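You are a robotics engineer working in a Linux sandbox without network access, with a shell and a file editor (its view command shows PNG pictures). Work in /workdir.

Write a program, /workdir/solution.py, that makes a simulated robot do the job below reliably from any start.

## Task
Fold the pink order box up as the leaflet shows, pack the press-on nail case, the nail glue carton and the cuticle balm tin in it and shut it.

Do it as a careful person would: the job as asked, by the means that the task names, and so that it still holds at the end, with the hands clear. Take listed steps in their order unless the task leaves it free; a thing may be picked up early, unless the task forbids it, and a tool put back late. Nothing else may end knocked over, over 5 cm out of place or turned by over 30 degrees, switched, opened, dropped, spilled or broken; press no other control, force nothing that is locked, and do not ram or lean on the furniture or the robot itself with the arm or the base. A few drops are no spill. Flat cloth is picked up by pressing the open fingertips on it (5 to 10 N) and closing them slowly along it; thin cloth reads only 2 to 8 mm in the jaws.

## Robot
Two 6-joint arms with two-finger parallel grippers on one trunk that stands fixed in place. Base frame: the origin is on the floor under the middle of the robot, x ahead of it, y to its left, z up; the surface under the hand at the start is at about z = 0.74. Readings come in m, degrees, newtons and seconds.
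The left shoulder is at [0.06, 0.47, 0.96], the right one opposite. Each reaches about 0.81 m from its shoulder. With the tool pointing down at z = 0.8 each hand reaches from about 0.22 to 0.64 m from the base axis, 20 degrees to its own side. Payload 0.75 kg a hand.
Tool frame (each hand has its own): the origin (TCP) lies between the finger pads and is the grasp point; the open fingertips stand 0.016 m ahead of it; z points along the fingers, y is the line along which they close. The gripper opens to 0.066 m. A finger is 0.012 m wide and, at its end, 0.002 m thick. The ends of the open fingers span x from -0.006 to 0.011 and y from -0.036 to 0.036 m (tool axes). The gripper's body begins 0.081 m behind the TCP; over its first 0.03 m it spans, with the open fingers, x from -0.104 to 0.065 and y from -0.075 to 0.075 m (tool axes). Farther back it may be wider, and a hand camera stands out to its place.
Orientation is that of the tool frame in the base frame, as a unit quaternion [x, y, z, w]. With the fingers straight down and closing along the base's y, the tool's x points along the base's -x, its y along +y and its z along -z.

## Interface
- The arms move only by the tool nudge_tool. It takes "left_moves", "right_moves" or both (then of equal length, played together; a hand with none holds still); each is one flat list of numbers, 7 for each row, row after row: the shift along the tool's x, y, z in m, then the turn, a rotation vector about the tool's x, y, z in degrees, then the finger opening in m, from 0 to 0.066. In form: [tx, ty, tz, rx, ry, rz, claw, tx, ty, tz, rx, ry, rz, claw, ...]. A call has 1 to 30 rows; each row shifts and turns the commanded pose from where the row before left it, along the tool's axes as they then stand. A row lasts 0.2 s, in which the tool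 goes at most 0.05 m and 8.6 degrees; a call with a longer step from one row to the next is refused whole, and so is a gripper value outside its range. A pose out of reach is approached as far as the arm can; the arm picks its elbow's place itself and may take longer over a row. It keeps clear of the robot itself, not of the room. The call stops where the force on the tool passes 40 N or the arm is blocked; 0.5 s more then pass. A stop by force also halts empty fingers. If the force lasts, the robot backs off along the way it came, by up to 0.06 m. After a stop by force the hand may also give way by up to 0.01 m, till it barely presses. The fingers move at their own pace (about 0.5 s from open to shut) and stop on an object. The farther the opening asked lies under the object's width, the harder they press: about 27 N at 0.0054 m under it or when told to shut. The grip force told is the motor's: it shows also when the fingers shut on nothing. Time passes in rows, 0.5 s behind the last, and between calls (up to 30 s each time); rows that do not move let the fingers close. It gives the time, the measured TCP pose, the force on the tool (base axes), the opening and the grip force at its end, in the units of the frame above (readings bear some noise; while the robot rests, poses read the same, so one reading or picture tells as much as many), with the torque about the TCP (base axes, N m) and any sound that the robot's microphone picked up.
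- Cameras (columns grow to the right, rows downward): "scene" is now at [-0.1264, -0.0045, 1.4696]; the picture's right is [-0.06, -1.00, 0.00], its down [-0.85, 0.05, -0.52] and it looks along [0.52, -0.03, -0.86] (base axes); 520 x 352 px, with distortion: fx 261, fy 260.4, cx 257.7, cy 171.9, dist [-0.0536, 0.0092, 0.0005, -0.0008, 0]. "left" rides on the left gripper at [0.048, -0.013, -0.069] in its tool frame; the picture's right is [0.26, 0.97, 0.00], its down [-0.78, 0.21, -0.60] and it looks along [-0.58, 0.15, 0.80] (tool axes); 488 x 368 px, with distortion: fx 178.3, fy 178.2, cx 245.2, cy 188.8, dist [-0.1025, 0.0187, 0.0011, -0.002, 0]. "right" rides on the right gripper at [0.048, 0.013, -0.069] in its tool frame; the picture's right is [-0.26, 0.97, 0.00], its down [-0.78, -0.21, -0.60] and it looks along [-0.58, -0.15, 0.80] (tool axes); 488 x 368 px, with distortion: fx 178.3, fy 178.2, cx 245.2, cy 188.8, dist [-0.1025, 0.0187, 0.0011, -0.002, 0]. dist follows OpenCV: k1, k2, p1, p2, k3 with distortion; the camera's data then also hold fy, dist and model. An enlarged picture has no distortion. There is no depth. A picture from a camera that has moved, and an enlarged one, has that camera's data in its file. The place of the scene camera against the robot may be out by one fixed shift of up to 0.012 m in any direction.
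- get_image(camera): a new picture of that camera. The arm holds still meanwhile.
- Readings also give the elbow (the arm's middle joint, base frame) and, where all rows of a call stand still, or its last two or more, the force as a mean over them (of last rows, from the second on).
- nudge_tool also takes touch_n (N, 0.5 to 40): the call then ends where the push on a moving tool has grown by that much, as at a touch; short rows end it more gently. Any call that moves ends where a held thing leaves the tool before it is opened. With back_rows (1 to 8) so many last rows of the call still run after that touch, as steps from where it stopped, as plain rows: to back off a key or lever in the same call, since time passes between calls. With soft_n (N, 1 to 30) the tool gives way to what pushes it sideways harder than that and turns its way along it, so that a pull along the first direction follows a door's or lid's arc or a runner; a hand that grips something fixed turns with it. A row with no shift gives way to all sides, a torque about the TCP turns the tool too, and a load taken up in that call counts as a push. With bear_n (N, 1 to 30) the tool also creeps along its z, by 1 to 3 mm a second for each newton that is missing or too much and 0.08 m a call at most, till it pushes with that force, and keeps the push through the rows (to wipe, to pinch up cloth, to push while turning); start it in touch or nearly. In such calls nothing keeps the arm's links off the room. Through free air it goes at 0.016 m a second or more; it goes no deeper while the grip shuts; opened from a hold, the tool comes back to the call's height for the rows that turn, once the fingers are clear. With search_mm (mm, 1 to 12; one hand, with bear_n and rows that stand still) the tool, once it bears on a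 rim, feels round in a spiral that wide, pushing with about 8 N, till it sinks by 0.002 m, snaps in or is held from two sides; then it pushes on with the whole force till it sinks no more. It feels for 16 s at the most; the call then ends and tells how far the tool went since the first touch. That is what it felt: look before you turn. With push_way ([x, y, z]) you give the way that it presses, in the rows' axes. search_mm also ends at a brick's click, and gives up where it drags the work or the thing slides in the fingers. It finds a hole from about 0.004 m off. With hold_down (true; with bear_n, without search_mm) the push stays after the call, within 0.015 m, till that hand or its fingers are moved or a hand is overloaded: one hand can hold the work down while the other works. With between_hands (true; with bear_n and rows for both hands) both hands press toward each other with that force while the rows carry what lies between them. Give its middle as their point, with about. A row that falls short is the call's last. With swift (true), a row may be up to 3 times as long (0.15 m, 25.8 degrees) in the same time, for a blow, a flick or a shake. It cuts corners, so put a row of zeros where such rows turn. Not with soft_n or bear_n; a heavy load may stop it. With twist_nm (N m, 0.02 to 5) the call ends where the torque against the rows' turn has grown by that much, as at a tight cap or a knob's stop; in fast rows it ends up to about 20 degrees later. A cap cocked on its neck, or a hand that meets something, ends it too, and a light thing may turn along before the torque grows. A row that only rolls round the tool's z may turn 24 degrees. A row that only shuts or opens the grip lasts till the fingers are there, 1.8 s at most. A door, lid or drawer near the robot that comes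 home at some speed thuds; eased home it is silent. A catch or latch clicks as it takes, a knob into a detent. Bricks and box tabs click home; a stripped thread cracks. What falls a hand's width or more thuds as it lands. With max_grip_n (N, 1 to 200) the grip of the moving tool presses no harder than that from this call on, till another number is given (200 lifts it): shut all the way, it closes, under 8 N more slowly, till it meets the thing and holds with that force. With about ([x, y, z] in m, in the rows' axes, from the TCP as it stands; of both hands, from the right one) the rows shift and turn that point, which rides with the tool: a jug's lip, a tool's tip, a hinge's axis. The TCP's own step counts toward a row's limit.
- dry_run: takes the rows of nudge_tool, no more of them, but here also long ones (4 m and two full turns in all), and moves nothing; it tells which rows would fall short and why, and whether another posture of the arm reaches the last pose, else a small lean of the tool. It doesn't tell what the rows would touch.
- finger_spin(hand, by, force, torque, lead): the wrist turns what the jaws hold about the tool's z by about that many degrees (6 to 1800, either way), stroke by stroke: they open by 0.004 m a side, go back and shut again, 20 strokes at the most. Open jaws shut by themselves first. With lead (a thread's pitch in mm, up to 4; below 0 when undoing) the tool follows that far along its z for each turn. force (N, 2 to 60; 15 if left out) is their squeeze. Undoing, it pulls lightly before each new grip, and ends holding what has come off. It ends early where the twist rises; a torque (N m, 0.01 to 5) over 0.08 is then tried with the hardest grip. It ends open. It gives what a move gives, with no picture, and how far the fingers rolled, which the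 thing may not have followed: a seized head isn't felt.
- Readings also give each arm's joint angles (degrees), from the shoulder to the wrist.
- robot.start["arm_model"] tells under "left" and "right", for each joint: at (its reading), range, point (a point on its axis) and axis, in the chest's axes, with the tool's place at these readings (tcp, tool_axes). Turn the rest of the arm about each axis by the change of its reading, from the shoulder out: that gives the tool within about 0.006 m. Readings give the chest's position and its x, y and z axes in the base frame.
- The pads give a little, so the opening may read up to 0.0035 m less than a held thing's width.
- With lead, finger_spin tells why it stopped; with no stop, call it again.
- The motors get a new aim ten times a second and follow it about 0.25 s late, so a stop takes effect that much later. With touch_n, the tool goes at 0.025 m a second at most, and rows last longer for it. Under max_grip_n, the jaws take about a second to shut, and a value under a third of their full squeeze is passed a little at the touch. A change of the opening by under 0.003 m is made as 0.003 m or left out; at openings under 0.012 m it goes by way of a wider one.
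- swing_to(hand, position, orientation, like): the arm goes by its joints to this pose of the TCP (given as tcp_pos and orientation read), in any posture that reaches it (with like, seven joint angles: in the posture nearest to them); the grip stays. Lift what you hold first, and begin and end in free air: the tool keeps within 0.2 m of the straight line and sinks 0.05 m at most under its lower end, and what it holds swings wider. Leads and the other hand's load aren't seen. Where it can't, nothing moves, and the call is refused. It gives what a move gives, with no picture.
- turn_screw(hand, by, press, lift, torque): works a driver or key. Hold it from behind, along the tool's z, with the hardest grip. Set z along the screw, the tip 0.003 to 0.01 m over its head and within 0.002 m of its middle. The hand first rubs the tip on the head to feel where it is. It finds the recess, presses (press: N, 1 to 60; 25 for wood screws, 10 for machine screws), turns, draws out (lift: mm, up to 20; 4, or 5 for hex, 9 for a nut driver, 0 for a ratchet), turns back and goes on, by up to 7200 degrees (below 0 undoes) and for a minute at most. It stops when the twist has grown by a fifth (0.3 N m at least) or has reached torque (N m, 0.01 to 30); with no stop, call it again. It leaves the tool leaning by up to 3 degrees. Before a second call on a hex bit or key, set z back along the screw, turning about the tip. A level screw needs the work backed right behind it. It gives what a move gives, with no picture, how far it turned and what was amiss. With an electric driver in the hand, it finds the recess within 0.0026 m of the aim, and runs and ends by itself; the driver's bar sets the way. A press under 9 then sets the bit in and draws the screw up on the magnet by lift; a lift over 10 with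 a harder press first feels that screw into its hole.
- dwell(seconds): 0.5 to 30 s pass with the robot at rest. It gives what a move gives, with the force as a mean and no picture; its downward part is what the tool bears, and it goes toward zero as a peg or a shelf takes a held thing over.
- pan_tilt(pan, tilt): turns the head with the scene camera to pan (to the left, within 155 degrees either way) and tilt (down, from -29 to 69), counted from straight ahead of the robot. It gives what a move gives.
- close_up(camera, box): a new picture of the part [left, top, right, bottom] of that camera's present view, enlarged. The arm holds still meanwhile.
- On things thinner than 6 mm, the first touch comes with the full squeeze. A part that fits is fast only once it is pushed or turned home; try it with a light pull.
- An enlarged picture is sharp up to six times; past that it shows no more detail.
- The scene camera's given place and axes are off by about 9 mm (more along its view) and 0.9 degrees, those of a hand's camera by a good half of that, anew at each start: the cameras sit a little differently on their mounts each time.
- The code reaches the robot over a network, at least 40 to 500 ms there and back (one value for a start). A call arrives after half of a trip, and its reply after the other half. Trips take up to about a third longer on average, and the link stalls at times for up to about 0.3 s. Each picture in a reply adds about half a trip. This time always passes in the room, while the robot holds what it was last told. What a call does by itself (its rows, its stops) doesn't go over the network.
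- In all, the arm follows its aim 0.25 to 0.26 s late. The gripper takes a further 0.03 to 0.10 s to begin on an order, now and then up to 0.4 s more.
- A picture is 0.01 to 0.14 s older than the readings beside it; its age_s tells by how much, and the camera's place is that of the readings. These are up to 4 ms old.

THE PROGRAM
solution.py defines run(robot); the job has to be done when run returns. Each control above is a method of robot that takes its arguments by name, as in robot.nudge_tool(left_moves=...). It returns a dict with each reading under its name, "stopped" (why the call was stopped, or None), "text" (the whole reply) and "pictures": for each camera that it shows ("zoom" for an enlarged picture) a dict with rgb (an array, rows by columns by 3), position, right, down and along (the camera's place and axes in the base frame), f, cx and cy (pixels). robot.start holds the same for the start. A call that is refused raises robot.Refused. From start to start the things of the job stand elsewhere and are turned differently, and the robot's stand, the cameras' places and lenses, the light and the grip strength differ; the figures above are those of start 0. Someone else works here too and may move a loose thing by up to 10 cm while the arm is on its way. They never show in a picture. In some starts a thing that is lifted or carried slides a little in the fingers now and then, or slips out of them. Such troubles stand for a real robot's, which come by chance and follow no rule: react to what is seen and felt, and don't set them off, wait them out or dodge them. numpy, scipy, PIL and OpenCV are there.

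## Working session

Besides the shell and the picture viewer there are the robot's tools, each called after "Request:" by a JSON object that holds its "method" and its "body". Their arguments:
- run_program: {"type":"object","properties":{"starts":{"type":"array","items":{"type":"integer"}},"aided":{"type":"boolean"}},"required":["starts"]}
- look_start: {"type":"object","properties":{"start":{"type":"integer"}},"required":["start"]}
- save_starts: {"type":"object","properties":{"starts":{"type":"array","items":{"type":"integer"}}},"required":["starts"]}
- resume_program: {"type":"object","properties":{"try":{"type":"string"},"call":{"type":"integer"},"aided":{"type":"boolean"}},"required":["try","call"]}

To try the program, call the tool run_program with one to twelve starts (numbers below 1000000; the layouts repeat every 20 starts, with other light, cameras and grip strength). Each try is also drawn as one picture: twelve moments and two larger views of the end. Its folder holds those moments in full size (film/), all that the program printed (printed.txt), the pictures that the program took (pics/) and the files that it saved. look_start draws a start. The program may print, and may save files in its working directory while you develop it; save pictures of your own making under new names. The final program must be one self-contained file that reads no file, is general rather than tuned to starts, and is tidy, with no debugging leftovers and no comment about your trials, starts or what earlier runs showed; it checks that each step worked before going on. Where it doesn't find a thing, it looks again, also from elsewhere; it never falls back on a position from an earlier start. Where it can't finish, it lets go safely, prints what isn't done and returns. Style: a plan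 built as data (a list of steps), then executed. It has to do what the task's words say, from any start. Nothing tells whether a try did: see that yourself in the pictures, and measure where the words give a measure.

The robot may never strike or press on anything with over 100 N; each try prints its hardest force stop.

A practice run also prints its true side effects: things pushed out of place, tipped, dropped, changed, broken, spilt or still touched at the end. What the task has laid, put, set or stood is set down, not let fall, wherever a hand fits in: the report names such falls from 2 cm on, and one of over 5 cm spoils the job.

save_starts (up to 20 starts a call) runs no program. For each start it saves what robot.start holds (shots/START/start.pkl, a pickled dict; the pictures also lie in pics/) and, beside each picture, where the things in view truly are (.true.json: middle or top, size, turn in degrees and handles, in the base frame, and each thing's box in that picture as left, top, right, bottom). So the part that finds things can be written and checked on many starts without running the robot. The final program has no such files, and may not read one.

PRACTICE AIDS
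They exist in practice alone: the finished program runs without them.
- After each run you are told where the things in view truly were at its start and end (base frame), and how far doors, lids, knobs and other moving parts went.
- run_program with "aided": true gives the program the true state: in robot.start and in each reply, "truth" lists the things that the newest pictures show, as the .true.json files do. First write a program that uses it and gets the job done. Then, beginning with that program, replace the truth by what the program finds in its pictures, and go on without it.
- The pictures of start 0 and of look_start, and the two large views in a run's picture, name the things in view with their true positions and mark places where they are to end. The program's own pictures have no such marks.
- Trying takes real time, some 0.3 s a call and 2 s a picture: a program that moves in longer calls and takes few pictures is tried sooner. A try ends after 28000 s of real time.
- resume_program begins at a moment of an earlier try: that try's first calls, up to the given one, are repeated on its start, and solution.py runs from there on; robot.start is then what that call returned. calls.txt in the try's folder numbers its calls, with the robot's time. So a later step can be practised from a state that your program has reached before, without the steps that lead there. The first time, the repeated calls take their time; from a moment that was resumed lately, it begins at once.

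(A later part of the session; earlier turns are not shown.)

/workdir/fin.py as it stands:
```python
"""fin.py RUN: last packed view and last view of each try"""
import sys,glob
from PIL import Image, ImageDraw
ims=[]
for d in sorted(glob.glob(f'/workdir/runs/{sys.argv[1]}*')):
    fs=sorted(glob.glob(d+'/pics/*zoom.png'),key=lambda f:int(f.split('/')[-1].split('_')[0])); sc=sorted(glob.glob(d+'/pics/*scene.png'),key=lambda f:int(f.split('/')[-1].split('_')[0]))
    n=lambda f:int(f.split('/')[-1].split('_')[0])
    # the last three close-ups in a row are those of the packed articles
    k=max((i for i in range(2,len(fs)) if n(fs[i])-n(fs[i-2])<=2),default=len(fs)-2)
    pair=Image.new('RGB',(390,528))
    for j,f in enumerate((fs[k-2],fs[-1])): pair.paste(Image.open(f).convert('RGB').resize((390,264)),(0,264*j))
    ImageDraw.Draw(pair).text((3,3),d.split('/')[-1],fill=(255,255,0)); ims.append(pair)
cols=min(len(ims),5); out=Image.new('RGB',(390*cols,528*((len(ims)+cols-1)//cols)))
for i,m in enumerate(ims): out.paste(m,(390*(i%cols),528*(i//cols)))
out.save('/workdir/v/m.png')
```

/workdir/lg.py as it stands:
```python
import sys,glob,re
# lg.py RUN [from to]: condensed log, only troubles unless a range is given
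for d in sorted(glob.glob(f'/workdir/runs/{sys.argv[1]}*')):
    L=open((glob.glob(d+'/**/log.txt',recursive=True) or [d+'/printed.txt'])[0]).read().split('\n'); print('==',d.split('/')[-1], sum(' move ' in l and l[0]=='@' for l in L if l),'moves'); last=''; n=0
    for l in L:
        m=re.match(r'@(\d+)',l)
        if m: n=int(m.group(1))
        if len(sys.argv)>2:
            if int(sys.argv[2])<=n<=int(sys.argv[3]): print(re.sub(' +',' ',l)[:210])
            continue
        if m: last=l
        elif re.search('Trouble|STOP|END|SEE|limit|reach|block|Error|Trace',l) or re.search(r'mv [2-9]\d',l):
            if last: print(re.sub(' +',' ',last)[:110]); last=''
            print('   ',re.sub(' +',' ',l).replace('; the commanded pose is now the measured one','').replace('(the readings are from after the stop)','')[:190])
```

Request:
{"method": "run_program", "body": {"starts": [74,75,76,77,78,79]}}

```text
start 74: the program ran to its end; ended at 2195 s after 1044 calls; force stops 0; side effects: none; picture: runs/122_start74/film.png
truly, at the start (base frame, m): pink order box middle [0.326, -0.141, 0.741], turned -127.0 degrees; press-on nail case middle [0.519, 0.002, 0.756], turned -127.0 degrees; pink order box inside top [0.327, -0.142, 0.743], turned -127.0 degrees; nail glue carton middle [0.455, 0.049, 0.756], turned -127.0 degrees; cuticle balm tin middle [0.395, 0.094, 0.756], turned -127.0 degrees; pink order box left front ear middle [0.315, -0.001, 0.741], turned to -0.0 degrees (shut 90.0, open 0.0); order board middle [0.455, 0.049, 0.744], turned -127.0 degrees; pink order box back wall middle [0.398, -0.195, 0.741], turned to -0.0 degrees (shut 90.0, open 0.0); pink order box right back ear middle [0.335, -0.278, 0.741], turned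 to 0.0 degrees (shut 90.0, open 0.0); pink order box left side middle [0.389, -0.056, 0.741], turned to -0.0 degrees (shut 90.0, open 0.0); pink order box right side middle [0.263, -0.225, 0.741], turned to -0.0 degrees (shut 90.0, open 0.0); pink order box lid middle [0.466, -0.246, 0.741], turned to -0.0 degrees (shut 90.0, open 0.0); pink order box right lid wing middle [0.412, -0.323, 0.741], turned to 0.0 degrees (shut 90.0, open 0.0); pink order box left back ear middle [0.461, -0.11, 0.741], turned to 0.0 degrees (shut 90.0, open 0.0); pink order box wall top middle [0.232, -0.07, 0.741], turned to -0.0 degrees (shut 90.0, open 0.0); pink order box front wall middle [0.254, -0.086, 0.741], turned to -0.0 degrees (shut 90.0, open 0.0)
truly, at the end (base frame, m): pink order box middle [0.327, -0.099, 0.741], turned -167.0 degrees; press-on nail case middle [0.357, -0.097, 0.751], turned 103.0 degrees; pink order box inside top [0.328, -0.101, 0.743], turned -167.0 degrees; nail glue carton middle [0.301, -0.129, 0.751], turned 14.0 degrees; pink order box right back ear middle [0.289, -0.174, 0.764], turned to 89.5 degrees (shut 90.0, open 0.0); pink order box back wall middle [0.343, -0.165, 0.765], turned to 87.5 degrees (shut 90.0, open 0.0); pink order box left back ear middle [0.395, -0.149, 0.765], turned to 89.4 degrees (shut 90.0, open 0.0); pink order box right lid wing middle [0.253, -0.122, 0.768], turned to 88.3 degrees (shut 90.0, open 0.0); pink order box lid middle [0.329, -0.106, 0.786], turned to 95.2 degrees (shut 90.0, open 0.0); pink order box right side middle [0.249, -0.118, 0.765], turned to 91.4 degrees (shut 90.0, open 0.0); order box leaflet middle [0.649, -0.425, 0.873], turned -134.0 degrees; pink order box left lid wing middle [0.404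, -0.087, 0.768], turned to 87.9 degrees (shut 90.0, open 0.0); pink order box left side middle [0.407, -0.081, 0.765], turned to 90.2 degrees (shut 90.0, open 0.0); pink order box wall top middle [0.313, -0.038, 0.788], turned to 94.4 degrees (shut 90.0, open 0.0); pink order box right front ear middle [0.263, -0.05, 0.764], turned to 89.6 degrees (shut 90.0, open 0.0); pink order box lid flap middle [0.315, -0.046, 0.764], turned to 84.0 degrees (shut 90.0, open 0.0)
truly, parts that move: pink order box left front ear turns from 90 (shut) to 0 (open) degrees: -0 at the start, -65.8 to 157.5 on the way, 89.6 at the end; pink order box back wall turns from 90 (shut) to 0 (open) degrees: -0 at the start, -0.5 to 87.5 on the way, 87.5 at the end; pink order box right back ear turns from 90 (shut) to 0 (open) degrees: 0 at the start, -52.9 to 158.2 on the way, 89.5 at the end; pink order box left side turns from 90 (shut) to 0 (open) degrees: -0 at the start, -0 to 156.8 on the way, 90.2 at the end; pink order box right side turns from 90 (shut) to 0 (open) degrees: -0 at the start, -0 to 152.8 on the way, 91.4 at the end; pink order box lid turns from 90 (shut) to 0 (open) degrees: -0 at the start, -0 to 95.4 on the way, 95.2 at the end; pink order box right lid wing turns from 90 (shut) to 0 (open) degrees: 0 at the start, 0 to 149.8 on the way, 88.3 at the end; pink order box left back ear turns from 90 (shut) to 0 (open) degrees: 0 at the start, -65.8 to 157.3 on the way, 89.4 at the end
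END 1044 pics 166 t 2195.0

start 75: the program ran to its end; ended at 2273 s after 988 calls; force stops 0; side effects: none; picture: runs/122_start75/film.png
truly, at the start (base frame, m): pink order box middle [0.325, -0.121, 0.741], turned -137.0 degrees; press-on nail case middle [0.537, -0.026, 0.756], turned -131.0 degrees; pink order box inside top [0.326, -0.122, 0.743], turned -137.0 degrees; nail glue carton middle [0.476, 0.026, 0.756], turned -131.0 degrees; cuticle balm tin middle [0.419, 0.075, 0.756], turned -131.0 degrees; pink order box back wall middle [0.387, -0.186, 0.741], turned to -0.0 degrees (shut 90.0, open 0.0); pink order box right back ear middle [0.31, -0.258, 0.741], turned to 0.0 degrees (shut 90.0, open 0.0); pink order box lid middle [0.445, -0.248, 0.741], turned to -0.0 degrees (shut 90.0, open 0.0); pink order box right lid wing middle [0.378, -0.315, 0.741], turned to 0.0 degrees (shut 90.0, open 0.0); pink order box right side middle [0.248, -0.193, 0.741], turned to -0.0 degrees (shut 90.0, open 0.0); pink order box left back ear middle [0.463, -0.114, 0.741], turned to 0.0 degrees (shut 90.0, open 0.0); pink order box left front ear middle [0.338, 0.019, 0.741], turned to -0.0 degrees (shut 90.0, open 0.0); pink order box left lid wing middle [0.516, -0.186, 0.741], turned to 0.0 degrees (shut 90.0, open 0.0); pink order box inner wall middle [0.226, -0.016, 0.741], turned to 0.0 degrees (shut 90.0, open 0.0); pink order box lid flap middle [0.5, -0.307, 0.741], turned to 0.0 degrees (shut 90.0, open 0.0); pink order box wall top middle [0.245, -0.035, 0.741], turned to -0.0 degrees (shut 90.0, open 0.0)
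truly, at the end (base frame, m): pink order box middle [0.328, -0.108, 0.741], turned -167.0 degrees; press-on nail case middle [0.361, -0.107, 0.751], turned 103.0 degrees; pink order box inside top [0.328, -0.11, 0.743], turned -167.0 degrees; nail glue carton middle [0.304, -0.134, 0.751], turned 13.0 degrees; cuticle balm tin middle [0.295, -0.095, 0.752], turned -88.0 degrees; pink order box right back ear middle [0.289, -0.182, 0.764], turned to 89.5 degrees (shut 90.0, open 0.0); pink order box back wall middle [0.343, -0.174, 0.765], turned to 87.4 degrees (shut 90.0, open 0.0); pink order box left back ear middle [0.396, -0.157, 0.765], turned to 89.4 degrees (shut 90.0, open 0.0); pink order box right lid wing middle [0.253, -0.13, 0.769], turned to 88.5 degrees (shut 90.0, open 0.0); pink order box lid middle [0.329, -0.115, 0.787], turned to 94.2 degrees (shut 90.0, open 0.0); pink order box right side middle [0.249, -0.126, 0.765], turned to 91.0 degrees (shut 90.0, open 0.0); pink order box left lid wing middle [0.405, -0.095, 0.769], turned to 88.1 degrees (shut 90.0, open 0.0); order box leaflet middle [0.655, -0.449, 0.873], turned -147.0 degrees; pink order box left side middle [0.407, -0.09, 0.765], turned to 89.9 degrees (shut 90.0, open 0.0); pink order box wall top middle [0.314, -0.046, 0.789], turned to 86.7 degrees (shut 90.0, open 0.0); pink order box right front ear middle [0.263, -0.058, 0.764], turned to 89.6 degrees (shut 90.0, open 0.0)
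truly, parts that move: pink order box back wall turns from 90 (shut) to 0 (open) degrees: -0 at the start, -0.6 to 87.4 on the way, 87.4 at the end; pink order box right back ear turns from 90 (shut) to 0 (open) degrees: 0 at the start, -54.3 to 158.4 on the way, 89.5 at the end; pink order box lid turns from 90 (shut) to 0 (open) degrees: -0 at the start, -0 to 94.3 on the way, 94.2 at the end; pink order box right lid wing turns from 90 (shut) to 0 (open) degrees: 0 at the start, 0 to 149.7 on the way, 88.5 at the end; pink order box right side turns from 90 (shut) to 0 (open) degrees: -0 at the start, -0 to 153.2 on the way, 91 at the end; pink order box left back ear turns from 90 (shut) to 0 (open) degrees: 0 at the start, -63.1 to 156.8 on the way, 89.4 at the end; pink order box left front ear turns from 90 (shut) to 0 (open) degrees: -0 at the start, -63.2 to 157.9 on the way, 89.6 at the end; pink order box left lid wing turns from 90 (shut) to 0 (open) degrees: 0 at the start, 0 to 150 on the way, 88.1 at the end
END 988 pics 148 t 2273.0

start 76: the program ran to its end; ended at 3188 s after 1292 calls; force stops 3, the hardest at 45 N; side effects: none; picture: runs/122_start76/film.png
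truly, at the start (base frame, m): pink order box middle [0.344, -0.135, 0.741], turned -140.0 degrees; press-on nail case middle [0.496, -0.008, 0.756], turned -136.0 degrees; pink order box inside top [0.346, -0.137, 0.743], turned -140.0 degrees; nail glue carton middle [0.44, 0.049, 0.756], turned -136.0 degrees; cuticle balm tin middle [0.388, 0.103, 0.756], turned -136.0 degrees; pink order box back wall middle [0.403, -0.204, 0.741], turned to -0.0 degrees (shut 90.0, open 0.0); pink order box right back ear middle [0.323, -0.272, 0.741], turned to 0.0 degrees (shut 90.0, open 0.0); pink order box right side middle [0.264, -0.204, 0.741], turned to -0.0 degrees (shut 90.0, open 0.0); pink order box lid middle [0.458, -0.269, 0.741], turned to -0.0 degrees (shut 90.0, open 0.0); pink order box left back ear middle [0.482, -0.135, 0.741], turned to 0.0 degrees (shut 90.0, open 0.0); pink order box left front ear middle [0.364, 0.003, 0.741], turned to -0.0 degrees (shut 90.0, open 0.0); pink order box right lid wing middle [0.388, -0.332, 0.741], turned to 0.0 degrees (shut 90.0, open 0.0); order board middle [0.44, 0.049, 0.744], turned -136.0 degrees; pink order box left side middle [0.424, -0.067, 0.741], turned to -0.0 degrees (shut 90.0, open 0.0); pink order box front wall middle [0.286, -0.067, 0.741], turned to -0.0 degrees (shut 90.0, open 0.0); pink order box left lid wing middle [0.532, -0.21, 0.741], turned to 0.0 degrees (shut 90.0, open 0.0)
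truly, at the end (base frame, m): pink order box middle [0.342, -0.124, 0.741], turned -169.0 degrees; press-on nail case middle [0.378, -0.121, 0.751], turned 99.0 degrees; pink order box inside top [0.342, -0.126, 0.743], turned -169.0 degrees; nail glue carton middle [0.318, -0.154, 0.751], turned 7.0 degrees; cuticle balm tin middle [0.31, -0.113, 0.752], turned -36.0 degrees; pink order box right back ear middle [0.3, -0.197, 0.765], turned to 89.4 degrees (shut 90.0, open 0.0); pink order box back wall middle [0.355, -0.19, 0.765], turned to 87.3 degrees (shut 90.0, open 0.0); pink order box right lid wing middle [0.267, -0.144, 0.77], turned to 88.4 degrees (shut 90.0, open 0.0); pink order box lid middle [0.343, -0.131, 0.788], turned to 93.1 degrees (shut 90.0, open 0.0); pink order box left back ear middle [0.408, -0.175, 0.765], turned to 89.4 degrees (shut 90.0, open 0.0); pink order box right side middle [0.262, -0.14, 0.765], turned to 89.6 degrees (shut 90.0, open 0.0); order box leaflet middle [0.605, -0.45, 0.873], turned -135.0 degrees; pink order box left lid wing middle [0.419, -0.113, 0.77], turned to 88.6 degrees (shut 90.0, open 0.0); pink order box left side middle [0.422, -0.108, 0.765], turned to 89.8 degrees (shut 90.0, open 0.0); pink order box wall top middle [0.329, -0.062, 0.789], turned to 88.4 degrees (shut 90.0, open 0.0); pink order box right front ear middle [0.278, -0.072, 0.765], turned to 89.6 degrees (shut 90.0, open 0.0)
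truly, parts that move: pink order box back wall turns from 90 (shut) to 0 (open) degrees: -0 at the start, -0.4 to 87.3 on the way, 87.3 at the end; pink order box right back ear turns from 90 (shut) to 0 (open) degrees: 0 at the start, -26.5 to 157.1 on the way, 89.4 at the end; pink order box right side turns from 90 (shut) to 0 (open) degrees: -0 at the start, -0 to 145.5 on the way, 89.6 at the end; pink order box lid turns from 90 (shut) to 0 (open) degrees: -0 at the start, -0.1 to 93.2 on the way, 93.1 at the end; pink order box left back ear turns from 90 (shut) to 0 (open) degrees: 0 at the start, -27.9 to 157.9 on the way, 89.4 at the end; pink order box left front ear turns from 90 (shut) to 0 (open) degrees: -0 at the start, -27.9 to 157.2 on the way, 89.6 at the end; pink order box right lid wing turns from 90 (shut) to 0 (open) degrees: 0 at the start, -0.2 to 151.4 on the way, 88.4 at the end; pink order box left side turns from 90 (shut) to 0 (open) degrees: -0 at the start, -0.1 to 146.1 on the way, 89.8 at the end
END 1292 pics 166 t 3187.0

start 77: the program ran to its end; ended at 2258 s after 968 calls; force stops 0; side effects: none; picture: runs/122_start77/film.png
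truly, at the start (base frame, m): pink order box middle [0.309, -0.151, 0.741], turned -125.0 degrees; press-on nail case middle [0.545, -0.031, 0.756], turned -133.0 degrees; pink order box inside top [0.311, -0.152, 0.743], turned -125.0 degrees; nail glue carton middle [0.486, 0.024, 0.756], turned -133.0 degrees; cuticle balm tin middle [0.431, 0.075, 0.756], turned -133.0 degrees; pink order box left front ear middle [0.294, -0.012, 0.741], turned to -0.0 degrees (shut 90.0, open 0.0); order board middle [0.486, 0.024, 0.744], turned -133.0 degrees; pink order box left side middle [0.37, -0.065, 0.741], turned to -0.0 degrees (shut 90.0, open 0.0); pink order box back wall middle [0.383, -0.203, 0.741], turned to -0.0 degrees (shut 90.0, open 0.0); pink order box right back ear middle [0.322, -0.289, 0.741], turned to 0.0 degrees (shut 90.0, open 0.0); pink order box lid middle [0.453, -0.252, 0.741], turned to -0.0 degrees (shut 90.0, open 0.0); pink order box wall top middle [0.213, -0.084, 0.741], turned to -0.0 degrees (shut 90.0, open 0.0); pink order box inner wall middle [0.192, -0.069, 0.741], turned to 0.0 degrees (shut 90.0, open 0.0); pink order box right side middle [0.249, -0.238, 0.741], turned to -0.0 degrees (shut 90.0, open 0.0); pink order box front wall middle [0.235, -0.1, 0.741], turned to -0.0 degrees (shut 90.0, open 0.0); pink order box right lid wing middle [0.401, -0.331, 0.741], turned to 0.0 degrees (shut 90.0, open 0.0)
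truly, at the end (base frame, m): pink order box middle [0.373, -0.139, 0.741], turned -165.0 degrees; press-on nail case middle [0.403, -0.133, 0.751], turned 106.0 degrees; pink order box inside top [0.374, -0.141, 0.743], turned -165.0 degrees; pink order box right back ear middle [0.337, -0.215, 0.764], turned to 89.5 degrees (shut 90.0, open 0.0); pink order box back wall middle [0.391, -0.205, 0.765], turned to 87.5 degrees (shut 90.0, open 0.0); pink order box right lid wing middle [0.3, -0.165, 0.768], turned to 88.8 degrees (shut 90.0, open 0.0); pink order box right side middle [0.295, -0.161, 0.765], turned to 91.1 degrees (shut 90.0, open 0.0); pink order box lid middle [0.375, -0.146, 0.785], turned to 95.3 degrees (shut 90.0, open 0.0); pink order box left back ear middle [0.443, -0.186, 0.765], turned to 89.4 degrees (shut 90.0, open 0.0); order box leaflet middle [0.625, -0.402, 0.873], turned -119.0 degrees; pink order box wall top middle [0.357, -0.078, 0.789], turned to 90.6 degrees (shut 90.0, open 0.0); pink order box left lid wing middle [0.449, -0.124, 0.768], turned to 88.2 degrees (shut 90.0, open 0.0); pink order box lid flap middle [0.359, -0.086, 0.763], turned to 84.3 degrees (shut 90.0, open 0.0); pink order box inner wall middle [0.358, -0.082, 0.765], turned to 88.6 degrees (shut 90.0, open 0.0); pink order box left side middle [0.452, -0.118, 0.765], turned to 89.8 degrees (shut 90.0, open 0.0); pink order box front wall middle [0.356, -0.075, 0.765], turned to 89.4 degrees (shut 90.0, open 0.0)
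truly, parts that move: pink order box left front ear turns from 90 (shut) to 0 (open) degrees: -0 at the start, -44 to 157.3 on the way, 89.6 at the end; pink order box left side turns from 90 (shut) to 0 (open) degrees: -0 at the start, -0 to 150.4 on the way, 89.8 at the end; pink order box back wall turns from 90 (shut) to 0 (open) degrees: -0 at the start, -1.9 to 87.5 on the way, 87.5 at the end; pink order box right back ear turns from 90 (shut) to 0 (open) degrees: 0 at the start, -38.7 to 157.9 on the way, 89.5 at the end; pink order box lid turns from 90 (shut) to 0 (open) degrees: -0 at the start, -0.1 to 95.4 on the way, 95.3 at the end; pink order box wall top turns from 90 (shut) to 0 (open) degrees: -0 at the start, -0 to 98.6 on the way, 90.6 at the end; pink order box inner wall turns from 90 (shut) to 0 (open) degrees: 0 at the start, -0.1 to 109.9 on the way, 88.6 at the end; pink order box right side turns from 90 (shut) to 0 (open) degrees: -0 at the start, -0 to 149.1 on the way, 91.1 at the end
END 968 pics 151 t 2257.3

start 78: the program ran to its end; ended at 2272 s after 1077 calls; force stops 0; side effects: none; picture: runs/122_start78/film.png
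truly, at the start (base frame, m): pink order box middle [0.308, -0.204, 0.741], turned -133.0 degrees; press-on nail case middle [0.547, -0.086, 0.756], turned -122.0 degrees; pink order box inside top [0.309, -0.205, 0.743], turned -133.0 degrees; nail glue carton middle [0.479, -0.043, 0.756], turned -122.0 degrees; cuticle balm tin middle [0.416, -0.003, 0.756], turned -122.0 degrees; order box leaflet middle [0.576, -0.498, 0.873], turned -139.0 degrees; pink order box right lid wing middle [0.375, -0.394, 0.741], turned to 0.0 degrees (shut 90.0, open 0.0); pink order box lid middle [0.437, -0.323, 0.741], turned to -0.0 degrees (shut 90.0, open 0.0); pink order box lid flap middle [0.496, -0.377, 0.741], turned to 0.0 degrees (shut 90.0, open 0.0); pink order box right back ear middle [0.303, -0.342, 0.741], turned to 0.0 degrees (shut 90.0, open 0.0); pink order box back wall middle [0.375, -0.265, 0.741], turned to -0.0 degrees (shut 90.0, open 0.0); pink order box left front ear middle [0.312, -0.064, 0.741], turned to -0.0 degrees (shut 90.0, open 0.0); pink order box left lid wing middle [0.503, -0.255, 0.741], turned to 0.0 degrees (shut 90.0, open 0.0); order board middle [0.479, -0.043, 0.744], turned -122.0 degrees; pink order box left side middle [0.38, -0.127, 0.741], turned to -0.0 degrees (shut 90.0, open 0.0); pink order box left back ear middle [0.445, -0.188, 0.741], turned to 0.0 degrees (shut 90.0, open 0.0)
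truly, at the end (base frame, m): pink order box middle [0.303, -0.152, 0.741], turned -171.0 degrees; press-on nail case middle [0.336, -0.151, 0.751], turned 99.0 degrees; pink order box inside top [0.303, -0.153, 0.743], turned -171.0 degrees; nail glue carton middle [0.277, -0.179, 0.751], turned 10.0 degrees; pink order box right back ear middle [0.259, -0.223, 0.764], turned to 89.5 degrees (shut 90.0, open 0.0); pink order box back wall middle [0.313, -0.219, 0.765], turned to 87.4 degrees (shut 90.0, open 0.0); pink order box left back ear middle [0.367, -0.206, 0.765], turned to 89.4 degrees (shut 90.0, open 0.0); pink order box lid middle [0.304, -0.159, 0.787], turned to 93.9 degrees (shut 90.0, open 0.0); pink order box right lid wing middle [0.227, -0.168, 0.769], turned to 88.3 degrees (shut 90.0, open 0.0); pink order box right side middle [0.223, -0.164, 0.765], turned to 91.4 degrees (shut 90.0, open 0.0); order box leaflet middle [0.576, -0.498, 0.873], turned -139.0 degrees; pink order box left lid wing middle [0.38, -0.145, 0.77], turned to 87.7 degrees (shut 90.0, open 0.0); pink order box left side middle [0.384, -0.139, 0.765], turned to 89.7 degrees (shut 90.0, open 0.0); pink order box wall top middle [0.293, -0.089, 0.788], turned to 93.5 degrees (shut 90.0, open 0.0); pink order box lid flap middle [0.295, -0.097, 0.767], turned to 85.7 degrees (shut 90.0, open 0.0); pink order box inner wall middle [0.294, -0.093, 0.765], turned to 85.7 degrees (shut 90.0, open 0.0)
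truly, parts that move: pink order box right lid wing turns from 90 (shut) to 0 (open) degrees: 0 at the start, 0 to 150.2 on the way, 88.3 at the end; pink order box lid turns from 90 (shut) to 0 (open) degrees: -0 at the start, -1.4 to 94 on the way, 93.9 at the end; pink order box lid flap turns from 90 (shut) to 0 (open) degrees: 0 at the start, -16.2 to 112 on the way, 85.7 at the end; pink order box right back ear turns from 90 (shut) to 0 (open) degrees: 0 at the start, -67 to 158.5 on the way, 89.5 at the end; pink order box back wall turns from 90 (shut) to 0 (open) degrees: -0 at the start, -0.6 to 90.5 on the way, 87.4 at the end; pink order box left front ear turns from 90 (shut) to 0 (open) degrees: -0 at the start, -47.1 to 157.5 on the way, 89.6 at the end; pink order box left lid wing turns from 90 (shut) to 0 (open) degrees: 0 at the start, 0 to 150.3 on the way, 87.7 at the end; pink order box left side turns from 90 (shut) to 0 (open) degrees: -0 at the start, -0 to 151.2 on the way, 89.7 at the end
END 1077 pics 167 t 2268.7

start 79: the program ran to its end; ended at 2197 s after 964 calls; force stops 0; side effects: none; picture: runs/122_start79/film.png
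truly, at the start (base frame, m): pink order box middle [0.359, 0.096, 0.741], turned -107.0 degrees; press-on nail case middle [0.453, 0.309, 0.756], turned -89.0 degrees; pink order box inside top [0.361, 0.095, 0.743], turned -107.0 degrees; nail glue carton middle [0.373, 0.308, 0.756], turned -89.0 degrees; cuticle balm tin middle [0.298, 0.307, 0.756], turned -89.0 degrees; pink order box right front ear middle [0.241, 0.021, 0.741], turned to -0.0 degrees (shut 90.0, open 0.0); pink order box right side middle [0.329, -0.005, 0.741], turned to -0.0 degrees (shut 90.0, open 0.0); pink order box front wall middle [0.273, 0.121, 0.741], turned to -0.0 degrees (shut 90.0, open 0.0); pink order box wall top middle [0.247, 0.129, 0.741], turned to -0.0 degrees (shut 90.0, open 0.0); pink order box inner wall middle [0.221, 0.137, 0.741], turned to 0.0 degrees (shut 90.0, open 0.0); pink order box right back ear middle [0.415, -0.03, 0.741], turned to 0.0 degrees (shut 90.0, open 0.0); pink order box back wall middle [0.446, 0.07, 0.741], turned to -0.0 degrees (shut 90.0, open 0.0); pink order box left front ear middle [0.3, 0.223, 0.741], turned to -0.0 degrees (shut 90.0, open 0.0); pink order box left side middle [0.389, 0.196, 0.741], turned to -0.0 degrees (shut 90.0, open 0.0); order board middle [0.373, 0.308, 0.744], turned -89.0 degrees; pink order box left back ear middle [0.475, 0.171, 0.741], turned to 0.0 degrees (shut 90.0, open 0.0)
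truly, at the end (base frame, m): pink order box middle [0.317, -0.028, 0.741], turned 176.0 degrees; pink order box inside top [0.317, -0.03, 0.743], turned 176.0 degrees; cuticle balm tin middle [0.29, -0.004, 0.752], turned -4.0 degrees; order board middle [0.374, 0.309, 0.744], turned -89.0 degrees; towel middle [0.533, 0.594, 0.762], its own corners [[0.627, 0.651, 0.744], [0.539, 0.599, 0.743], [0.374, 0.561, 0.763], [0.589, 0.666, 0.758]], 30% lying open; pink order box back wall middle [0.312, -0.096, 0.765], turned to 87.4 degrees (shut 90.0, open 0.0); pink order box right back ear middle [0.258, -0.088, 0.764], turned to 89.5 degrees (shut 90.0, open 0.0); pink order box left back ear middle [0.367, -0.096, 0.764], turned to 89.5 degrees (shut 90.0, open 0.0); pink order box wall top middle [0.322, 0.035, 0.789], turned to 90.1 degrees (shut 90.0, open 0.0); pink order box lid middle [0.317, -0.036, 0.786], turned to 94.7 degrees (shut 90.0, open 0.0); pink order box front wall middle [0.322, 0.038, 0.765], turned to 89.4 degrees (shut 90.0, open 0.0); pink order box right front ear middle [0.27, 0.038, 0.764], turned to 89.6 degrees (shut 90.0, open 0.0); pink order box inner wall middle [0.321, 0.031, 0.765], turned to 89.0 degrees (shut 90.0, open 0.0); pink order box right lid wing middle [0.24, -0.028, 0.769], turned to 88.7 degrees (shut 90.0, open 0.0); pink order box lid flap middle [0.321, 0.027, 0.765], turned to 85.0 degrees (shut 90.0, open 0.0); pink order box left lid wing middle [0.394, -0.039, 0.769], turned to 88.7 degrees (shut 90.0, open 0.0)
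truly, parts that move: pink order box right front ear turns from 90 (shut) to 0 (open) degrees: -0 at the start, -67.7 to 156.2 on the way, 89.6 at the end; pink order box right side turns from 90 (shut) to 0 (open) degrees: -0 at the start, -0 to 157.4 on the way, 91.5 at the end; pink order box front wall turns from 90 (shut) to 0 (open) degrees: -0 at the start, -0.5 to 91.3 on the way, 89.4 at the end; pink order box wall top turns from 90 (shut) to 0 (open) degrees: -0 at the start, -0.3 to 99.4 on the way, 90.1 at the end; pink order box inner wall turns from 90 (shut) to 0 (open) degrees: 0 at the start, 0 to 108.6 on the way, 89 at the end; pink order box right back ear turns from 90 (shut) to 0 (open) degrees: 0 at the start, -67.7 to 157.1 on the way, 89.5 at the end; pink order box back wall turns from 90 (shut) to 0 (open) degrees: -0 at the start, -2.8 to 87.4 on the way, 87.4 at the end; pink order box left front ear turns from 90 (shut) to 0 (open) degrees: -0 at the start, -46.3 to 156.7 on the way, 89.6 at the end
END 964 pics 159 t 2196.1
```

```bash
cd /workdir && python3 lg.py 122; python3 fin.py 122
```

```text
== 122_start74 5 moves
@71 t143 left side's edge: L(16,)1 m19 hold [55. 0. 3.] lean 14 cpu 1
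    Trouble with the left side's edge: the left finger stuck.
@255 t491 right side's edge: R(24,)0 m17 hold [-10. 0. 3.] lean 32 cpu 0
    Trouble with the right side's edge: the right finger stuck.
@861 t1843 press-on nail case: R(-30, 0, 180)0 m16 cpu 0
    Trouble with the press-on nail case: it has been moved.
@981 t2086 lid: R(-16, 25)1 m12 hold [-31. -59. 52.] lean 45 cpu 17
    END 1044 pics 166 t 2195.0
== 122_start75 7 moves
@925 t2158 lid: R(-16, 25)1 m12 hold [-31. -59. 52.] lean 45 cpu 16
    END 988 pics 148 t 2273.0
== 122_start76 4 moves
@324 t688 left side: L(16, -35)1 m17 hold [30. 24. 3.] lean 24 cpu 4
    Trouble with the left side: the left finger slipped or stuck.
@357 t762 left side: L(24, -35)1 m13 hold [ 30. -24. 3.] lean 39 cpu 6
    Trouble with the left side: the left finger slipped or stuck.
@1121 t2707 lid: R(-16, 25)0 m6 hold [-34. -60. 49.] lean 45 cpu 16
    Trouble with the lid: it jams.
@1154 t2794 flap: R(0, -35)0 m17 hold [-40. 5. 3.] lean 32 cpu 4
     # 1163 ['stopped in row 8 (left hand): the force on the tool passed its limit at 40 N ']
    Trouble with the flap: a move was stopped: stopped in row 8 (left hand): the force on the tool passed its limit at 40 N .
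@1169 t2836 flap: R(0, 0)0 m17 hold [ 0. 25. 3.] lean 32 cpu 5
     # 1178 ['stopped in row 9 (left hand): the force on the tool passed its limit at 45 N ']
    Trouble with the flap: a move was stopped: stopped in row 9 (left hand): the force on the tool passed its limit at 45 N .
@1184 t2884 flap: R(0, 35)0 m20 hold [40. 25. 3.] lean 32 cpu 5
     # 1193 ['stopped in row 9 (left hand): the force on the tool passed its limit at 40 N ']
    Trouble with the flap: a move was stopped: stopped in row 9 (left hand): the force on the tool passed its limit at 40 N .
@1227 t3068 lid: R(-16, 25)1 m11 hold [-31. -59. 52.] lean 45 cpu 14
    END 1292 pics 166 t 3187.0
== 122_start77 8 moves
@908 t2139 lid: R(16, -25)0 m12 hold [ 32. -59. 52.] lean 45 cpu 17
    END 968 pics 151 t 2257.3
== 122_start78 10 moves
@1010 t2158 lid: R(-16, 25)1 m12 hold [-31. -59. 52.] lean 45 cpu 16
    END 1077 pics 167 t 2268.7
== 122_start79 5 moves
@923 t2082 lid: R(-16, 25)1 m12 hold [-31. -59. 52.] lean 45 cpu 1
    END 964 pics 159 t 2196.1
```

View /workdir/v/m.png

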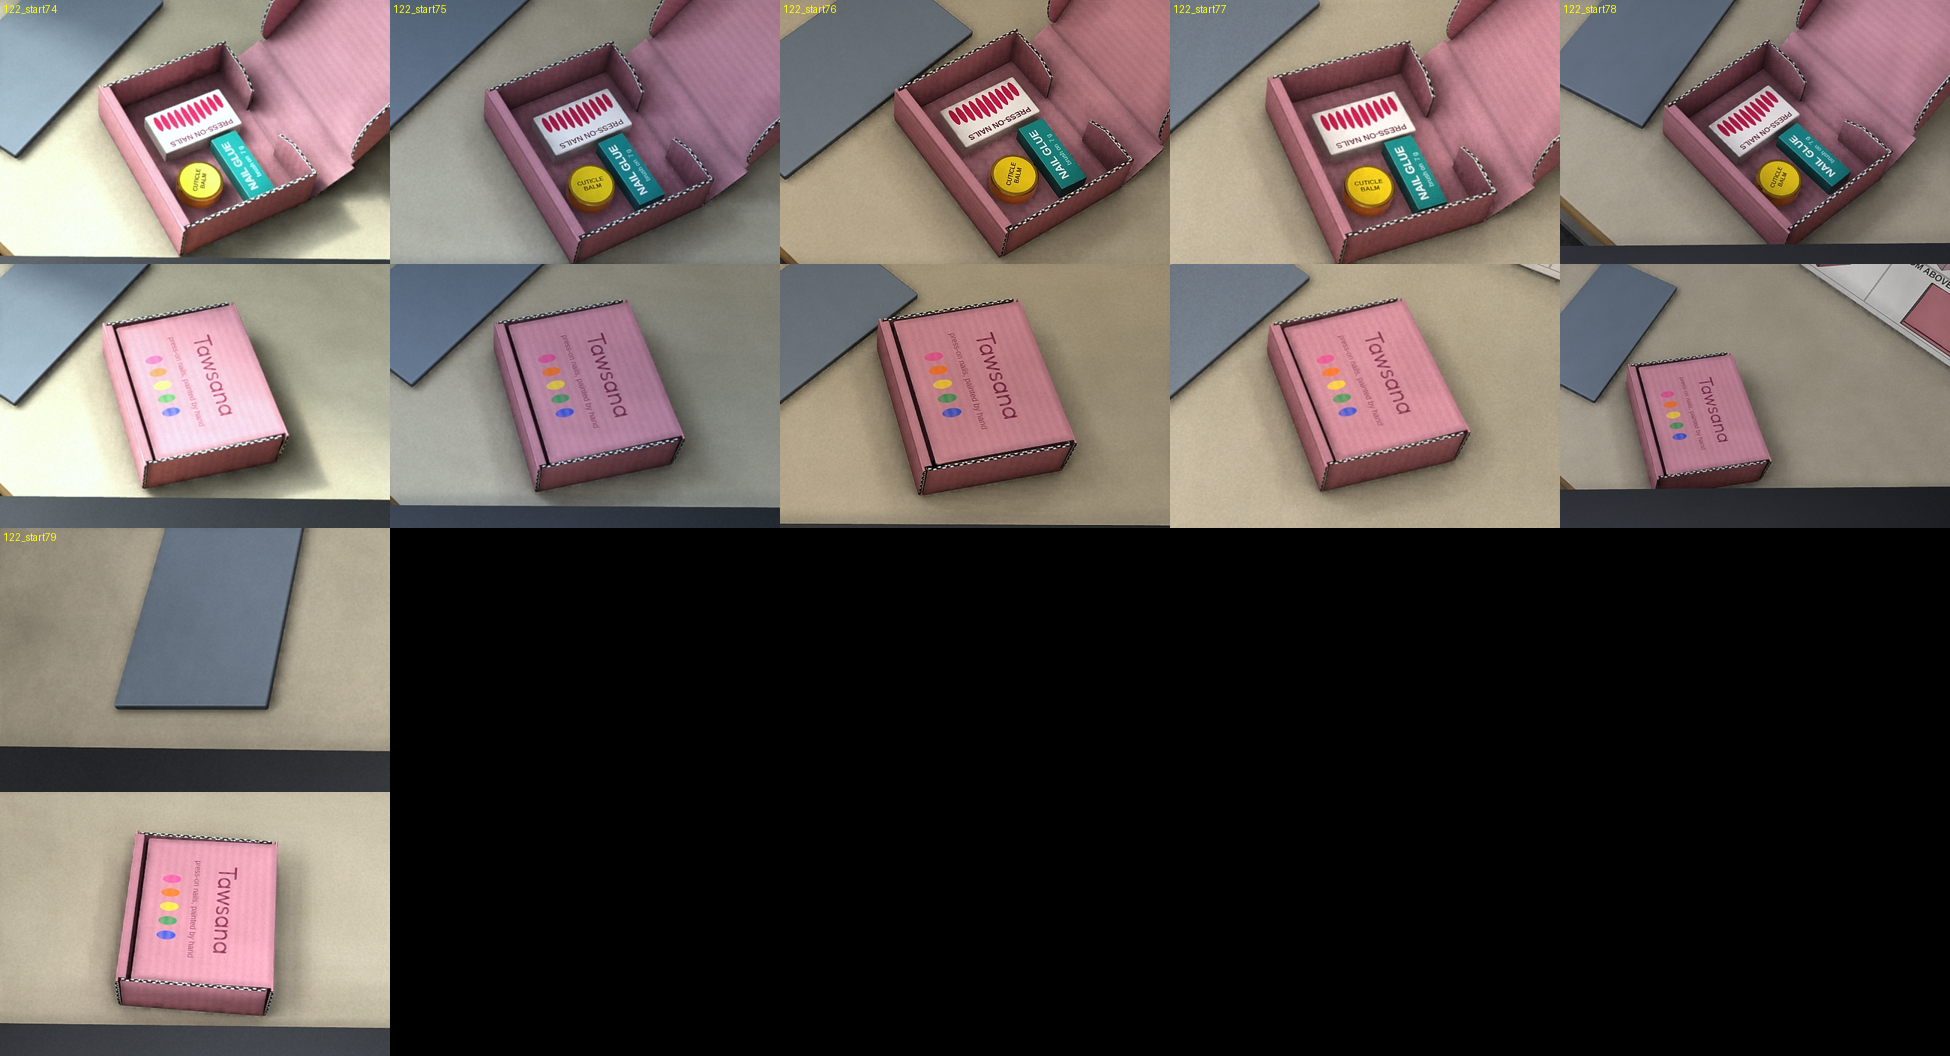

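```bash
cd /workdir && cp -r src dev/src_122; grep -c heard runs/122_*/log.txt | tr '\n' ' '; echo; for s in 74 75 76 77 78 79; do grep -E "^@" runs/122_start$s/log.txt | grep -v " move " | sed -E 's/^@[0-9]+ t[0-9]+ ([^:]*):.*/\1/' | sort | uniq -c | awk '$1>1' | tr -s ' ' | tr '\n' ';'; echo; done; python3 lg.py 122_start76 230 460 | cut -c1-120; python3 lg.py 122_start76 880 1300 | cut -c1-130
```

```text
runs/122_start74/log.txt:1 runs/122_start75/log.txt:1 runs/122_start76/log.txt:1 runs/122_start77/log.txt:1 runs/122_start78/log.txt:1 runs/122_start79/log.txt:1 
 2 left side's edge; 2 press-on nail case; 2 right side's edge;
 2 lid's edge;
 5 flap; 3 left side; 6 left side's edge; 2 lid;

 2 lid's edge;
 2 right side's edge;
== 122_start76 4 moves
@233 t499 left side's edge: R(0,)0 m10 hold [55. 0. 3.] lean 39 cpu 1
 see 276 [0.96] mv 5 ls 0
@276 t590 left side's edge: R(-24,)1 m12 hold [35. 0. 3.] lean 39 cpu 1
 see 324 [0.97] mv 1 ls 29
@324 t688 left side: L(16, -35)1 m17 hold [30. 24. 3.] lean 24 cpu 4
Trouble with the left side: the left finger slipped or stuck.
 see 357 [0.99] mv 10 ls 40 lfe 1 lbe 4
@357 t762 left side: L(24, -35)1 m13 hold [ 30. -24. 3.] lean 39 cpu 6
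Trouble with the left side: the left finger slipped or stuck.
 see 383 [0.98] mv 4 ls 39 lfe 1 lbe 4
@383 t830 right side's edge: R(8,)0 m16 hold [-55. 0. 3.] lean 32 cpu 5
 see 424 [0.98] mv 1 rs 9
@424 t916 right side: R(8, 35)1 m17 hold [-30. -24. 3.] lean 24 cpu 7
 see 465 [0.93] mv 16 rs 86 rfe -13 rbe -12
== 122_start76 4 moves
@885 t2077 back wall: R(0, -35)0 m18 hold [-40. 5. 3.] lean 24 cpu 3
 see 918 [0.93] mv 4 back 41 lid 21 flap 0
@918 t2191 left wing: R(27,)0 m10 hold [ 0. -25. 3.] lean 14 cpu 3
 see 945 [0.83] mv 5 back 42 lid 22 lw 89
@945 t2295 move R [ 313. -97. -171.] > [ 329. -97. -151.] > [ 329. -97. -151.] cpu 6
@945 t2340 right wing: R(27,)0 m16 hold [-40. 0. 3.] lean 24 cpu 8
 see 992 [0.86] mv 2 back 42 lid 20 rw 90
@992 t2438 flap: R(-8, 35)0 m16 hold [40. 5. 3.] lean 32 cpu 5
 see 1017 [0.93] mv 1 back 37 lid 21 flap 55
@1018 t2512 press-on nail case: R(-22, 0, 0)0 m16 cpu 0
@1050 t2574 nail glue carton: R(-22, 0, 0)0 m18 cpu 0
@1086 t2641 cuticle balm tin: L(12, 0, 180)1 m17 cpu 0
@1121 t2707 lid: R(-16, 25)0 m6 hold [-34. -60. 49.] lean 45 cpu 16
Trouble with the lid: it jams.
 see 1154 [0.89] mv 3 back 44 lid 35 flap 54
@1154 t2794 flap: R(0, -35)0 m17 hold [-40. 5. 3.] lean 32 cpu 4
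 # 1163 ['stopped in row 8 (left hand): the force on the tool passed its limit at 40 N (the readings are from after the stop); the
Trouble with the flap: a move was stopped: stopped in row 8 (left hand): the force on the tool passed its limit at 40 N (the readi
 see 1169 [0.89] mv 0 back 44 lid 34 flap 54
@1169 t2836 flap: R(0, 0)0 m17 hold [ 0. 25. 3.] lean 32 cpu 5
 # 1178 ['stopped in row 9 (left hand): the force on the tool passed its limit at 45 N (the readings are from after the stop); the
Trouble with the flap: a move was stopped: stopped in row 9 (left hand): the force on the tool passed its limit at 45 N (the readi
 see 1184 [0.86] mv 6 back 44 lid 35 flap 54
@1184 t2884 flap: R(0, 35)0 m20 hold [40. 25. 3.] lean 32 cpu 5
 # 1193 ['stopped in row 9 (left hand): the force on the tool passed its limit at 40 N (the readings are from after the stop); the
Trouble with the flap: a move was stopped: stopped in row 9 (left hand): the force on the tool passed its limit at 40 N (the readi
 see 1199 [0.88] mv 11 back 44 lid 34 flap 55
@1199 t2929 flap: R(-16, 0)0 m16 hold [0. 5. 3.] lean 24 cpu 4
 see 1227 [0.89] mv 3 back 38 lid 23 flap 55
@1227 t3011 move R [ 339. -113. -149.] > [ 339. -121. -159.] > [ 339. -129. -169.] cpu 12
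@1227 t3068 lid: R(-16, 25)1 m11 hold [-31. -59. 52.] lean 45 cpu 14
 see 1292 [0.82] mv 2 back 87 lid 96 flap 89
END 1292 pics 166 t 3187.0
```

```bash
cd /workdir && cat fin.py; sed -n 1121,1170p runs/122_start76/calls.txt | awk '{printf "%s:%s:%s ", $1,$2,substr($4,1,5)}'; echo; ls runs/122_start76/pics | grep png | grep -E '^1[123][0-9][0-9]_' | tr '\n' ' '; echo; ls runs/122_start79/pics | grep png | sort -n | tail -22 | tr '\n' ' '; python3 lg.py 122_start76 0 232 | cut -c1-110;  python3 lg.py 122_start76 461 560 | cut -c1-110
```

```text
"""fin.py RUN: last packed view and last view of each try"""
import sys,glob
from PIL import Image, ImageDraw
ims=[]
for d in sorted(glob.glob(f'/workdir/runs/{sys.argv[1]}*')):
    fs=sorted(glob.glob(d+'/pics/*zoom.png'),key=lambda f:int(f.split('/')[-1].split('_')[0])); sc=sorted(glob.glob(d+'/pics/*scene.png'),key=lambda f:int(f.split('/')[-1].split('_')[0]))
    n=lambda f:int(f.split('/')[-1].split('_')[0])
    # the last three close-ups in a row are those of the packed articles
    k=max((i for i in range(2,len(fs)) if n(fs[i])-n(fs[i-2])<=2),default=len(fs)-2)
    pair=Image.new('RGB',(390,528))
    for j,f in enumerate((fs[k-2],fs[-1])): pair.paste(Image.open(f).convert('RGB').resize((390,264)),(0,264*j))
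    ImageDraw.Draw(pair).text((3,3),d.split('/')[-1],fill=(255,255,0)); ims.append(pair)
cols=min(len(ims),5); out=Image.new('RGB',(390*cols,528*((len(ims)+cols-1)//cols)))
for i,m in enumerate(ims): out.paste(m,(390*(i%cols),528*(i//cols)))
out.save('/workdir/v/m.png')
1121:2711.8:close 1122:2713.1:get_i 1123:2713.5:close 1124:2714.3:close 1125:2715.1:close 1126:2736.4:nudge 1127:2736.7:close 1128:2739.4:nudge 1129:2741.8:nudge 1130:2745.6:nudge 1131:2745.9:close 1132:2749.3:nudge 1133:2750.5:nudge 1134:2751.7:nudge 1135:2752.9:nudge 1136:2754.1:nudge 1137:2756.6:nudge 1138:2758.8:nudge 1139:2761.0:nudge 1140:2762.8:nudge 1141:2764.4:nudge 1142:2766.0:nudge 1143:2767.7:nudge 1144:2769.5:nudge 1145:2771.1:nudge 1146:2773.2:nudge 1147:2775.2:nudge 1148:2780.5:nudge 1149:2781.5:swing 1150:2784.2:nudge 1151:2786.3:nudge 1152:2793.2:nudge 1153:2794.2:swing 1154:2794.5:close 1155:2809.2:nudge 1156:2811.7:nudge 1157:2812.0:close 1158:2814.5:nudge 1159:2815.7:nudge 1160:2817.0:nudge 1161:2818.2:nudge 1162:2819.5:nudge 1163:2821.9:nudge 1164:2823.7:nudge 1165:2825.8:nudge 1166:2832.7:nudge 1167:2835.1:nudge 1168:2836.2:swing 1169:2836.4:close 1170:2852.1:nudge 
1113_zoom.png 1114_zoom.png 1115_zoom.png 1116_zoom.png 1117_zoom.png 1120_zoom.png 1121_zoom.png 1148_zoom.png 1149_zoom.png 1150_zoom.png 1151_zoom.png 1152_zoom.png 1153_zoom.png 1156_zoom.png 1157_zoom.png 1184_zoom.png 1185_zoom.png 1186_zoom.png 1187_zoom.png 1188_zoom.png 1189_zoom.png 1190_scene.png 1191_zoom.png 1192_zoom.png 1193_zoom.png 1195_zoom.png 1199_zoom.png 1222_zoom.png 1225_zoom.png 1237_zoom.png 1241_zoom.png 1253_zoom.png 1256_zoom.png 1268_zoom.png 1271_zoom.png 1278_zoom.png 1297_zoom.png 1298_scene.png 1299_zoom.png 1300_zoom.png 1301_zoom.png 1304_zoom.png 1321_zoom.png 1324_zoom.png 1331_zoom.png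 1363_zoom.png 
934_zoom.png 935_zoom.png 937_zoom.png 938_zoom.png 939_zoom.png 940_zoom.png 941_zoom.png 942_zoom.png 943_zoom.png 944_zoom.png 945_zoom.png 947_zoom.png 948_zoom.png 976_zoom.png 977_zoom.png 978_zoom.png 979_zoom.png 980_zoom.png 981_zoom.png 983_zoom.png 991_zoom.png 1023_zoom.png == 122_start76 4 moves
 cal [ 341.2 -137.7 -140.5] worst 0.23 148 [123, 167, 112, 153, 159, 138, 137, 149, 149, 136, 127, 133]
@65 t154 left side's edge: L(24,)1 m14 hold [55. 0. 3.] lean 14 cpu 1
 see 108 [0.96] mv 3 ls 0
@108 t244 left side's edge: R(-8,)1 m13 hold [35. 0. 3.] lean 39 cpu 1
 see 149 [0.96] mv 1 ls 0
@149 t330 left side's edge: L(24,)1 m15 hold [55. 0. 3.] lean 14 cpu 1
 see 188 [0.96] mv 5 ls -0
@188 t410 left side's edge: R(-16,)1 m13 hold [35. 0. 3.] lean 39 cpu 1
 see 233 [0.96] mv 1 ls 0
== 122_start76 4 moves
@465 t1038 move R [ 363. -133. -137.] > [ 331. -165. -165.] > [ 347. -181. -165.] cpu 8
@465 t1083 left side: R(-16, 0)0 m21 hold [ 30. -48. 3.] lean 32 cpu 10
 see 527 [0.94] mv 17 ls 88 lfe -14 lbe -13
@527 t1199 left back ear: R(0,)0 m17 hold [ 0. -145. 3.] lean 14 cpu 3
 see 555 [0.94] mv 5 ls 88 lbe 88
@555 t1284 right back ear: R(0,)0 m14 hold [ -50. -145. 3.] lean 14 cpu 2
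 see 582 [0.93] mv 2 rs 86 rbe 90
```

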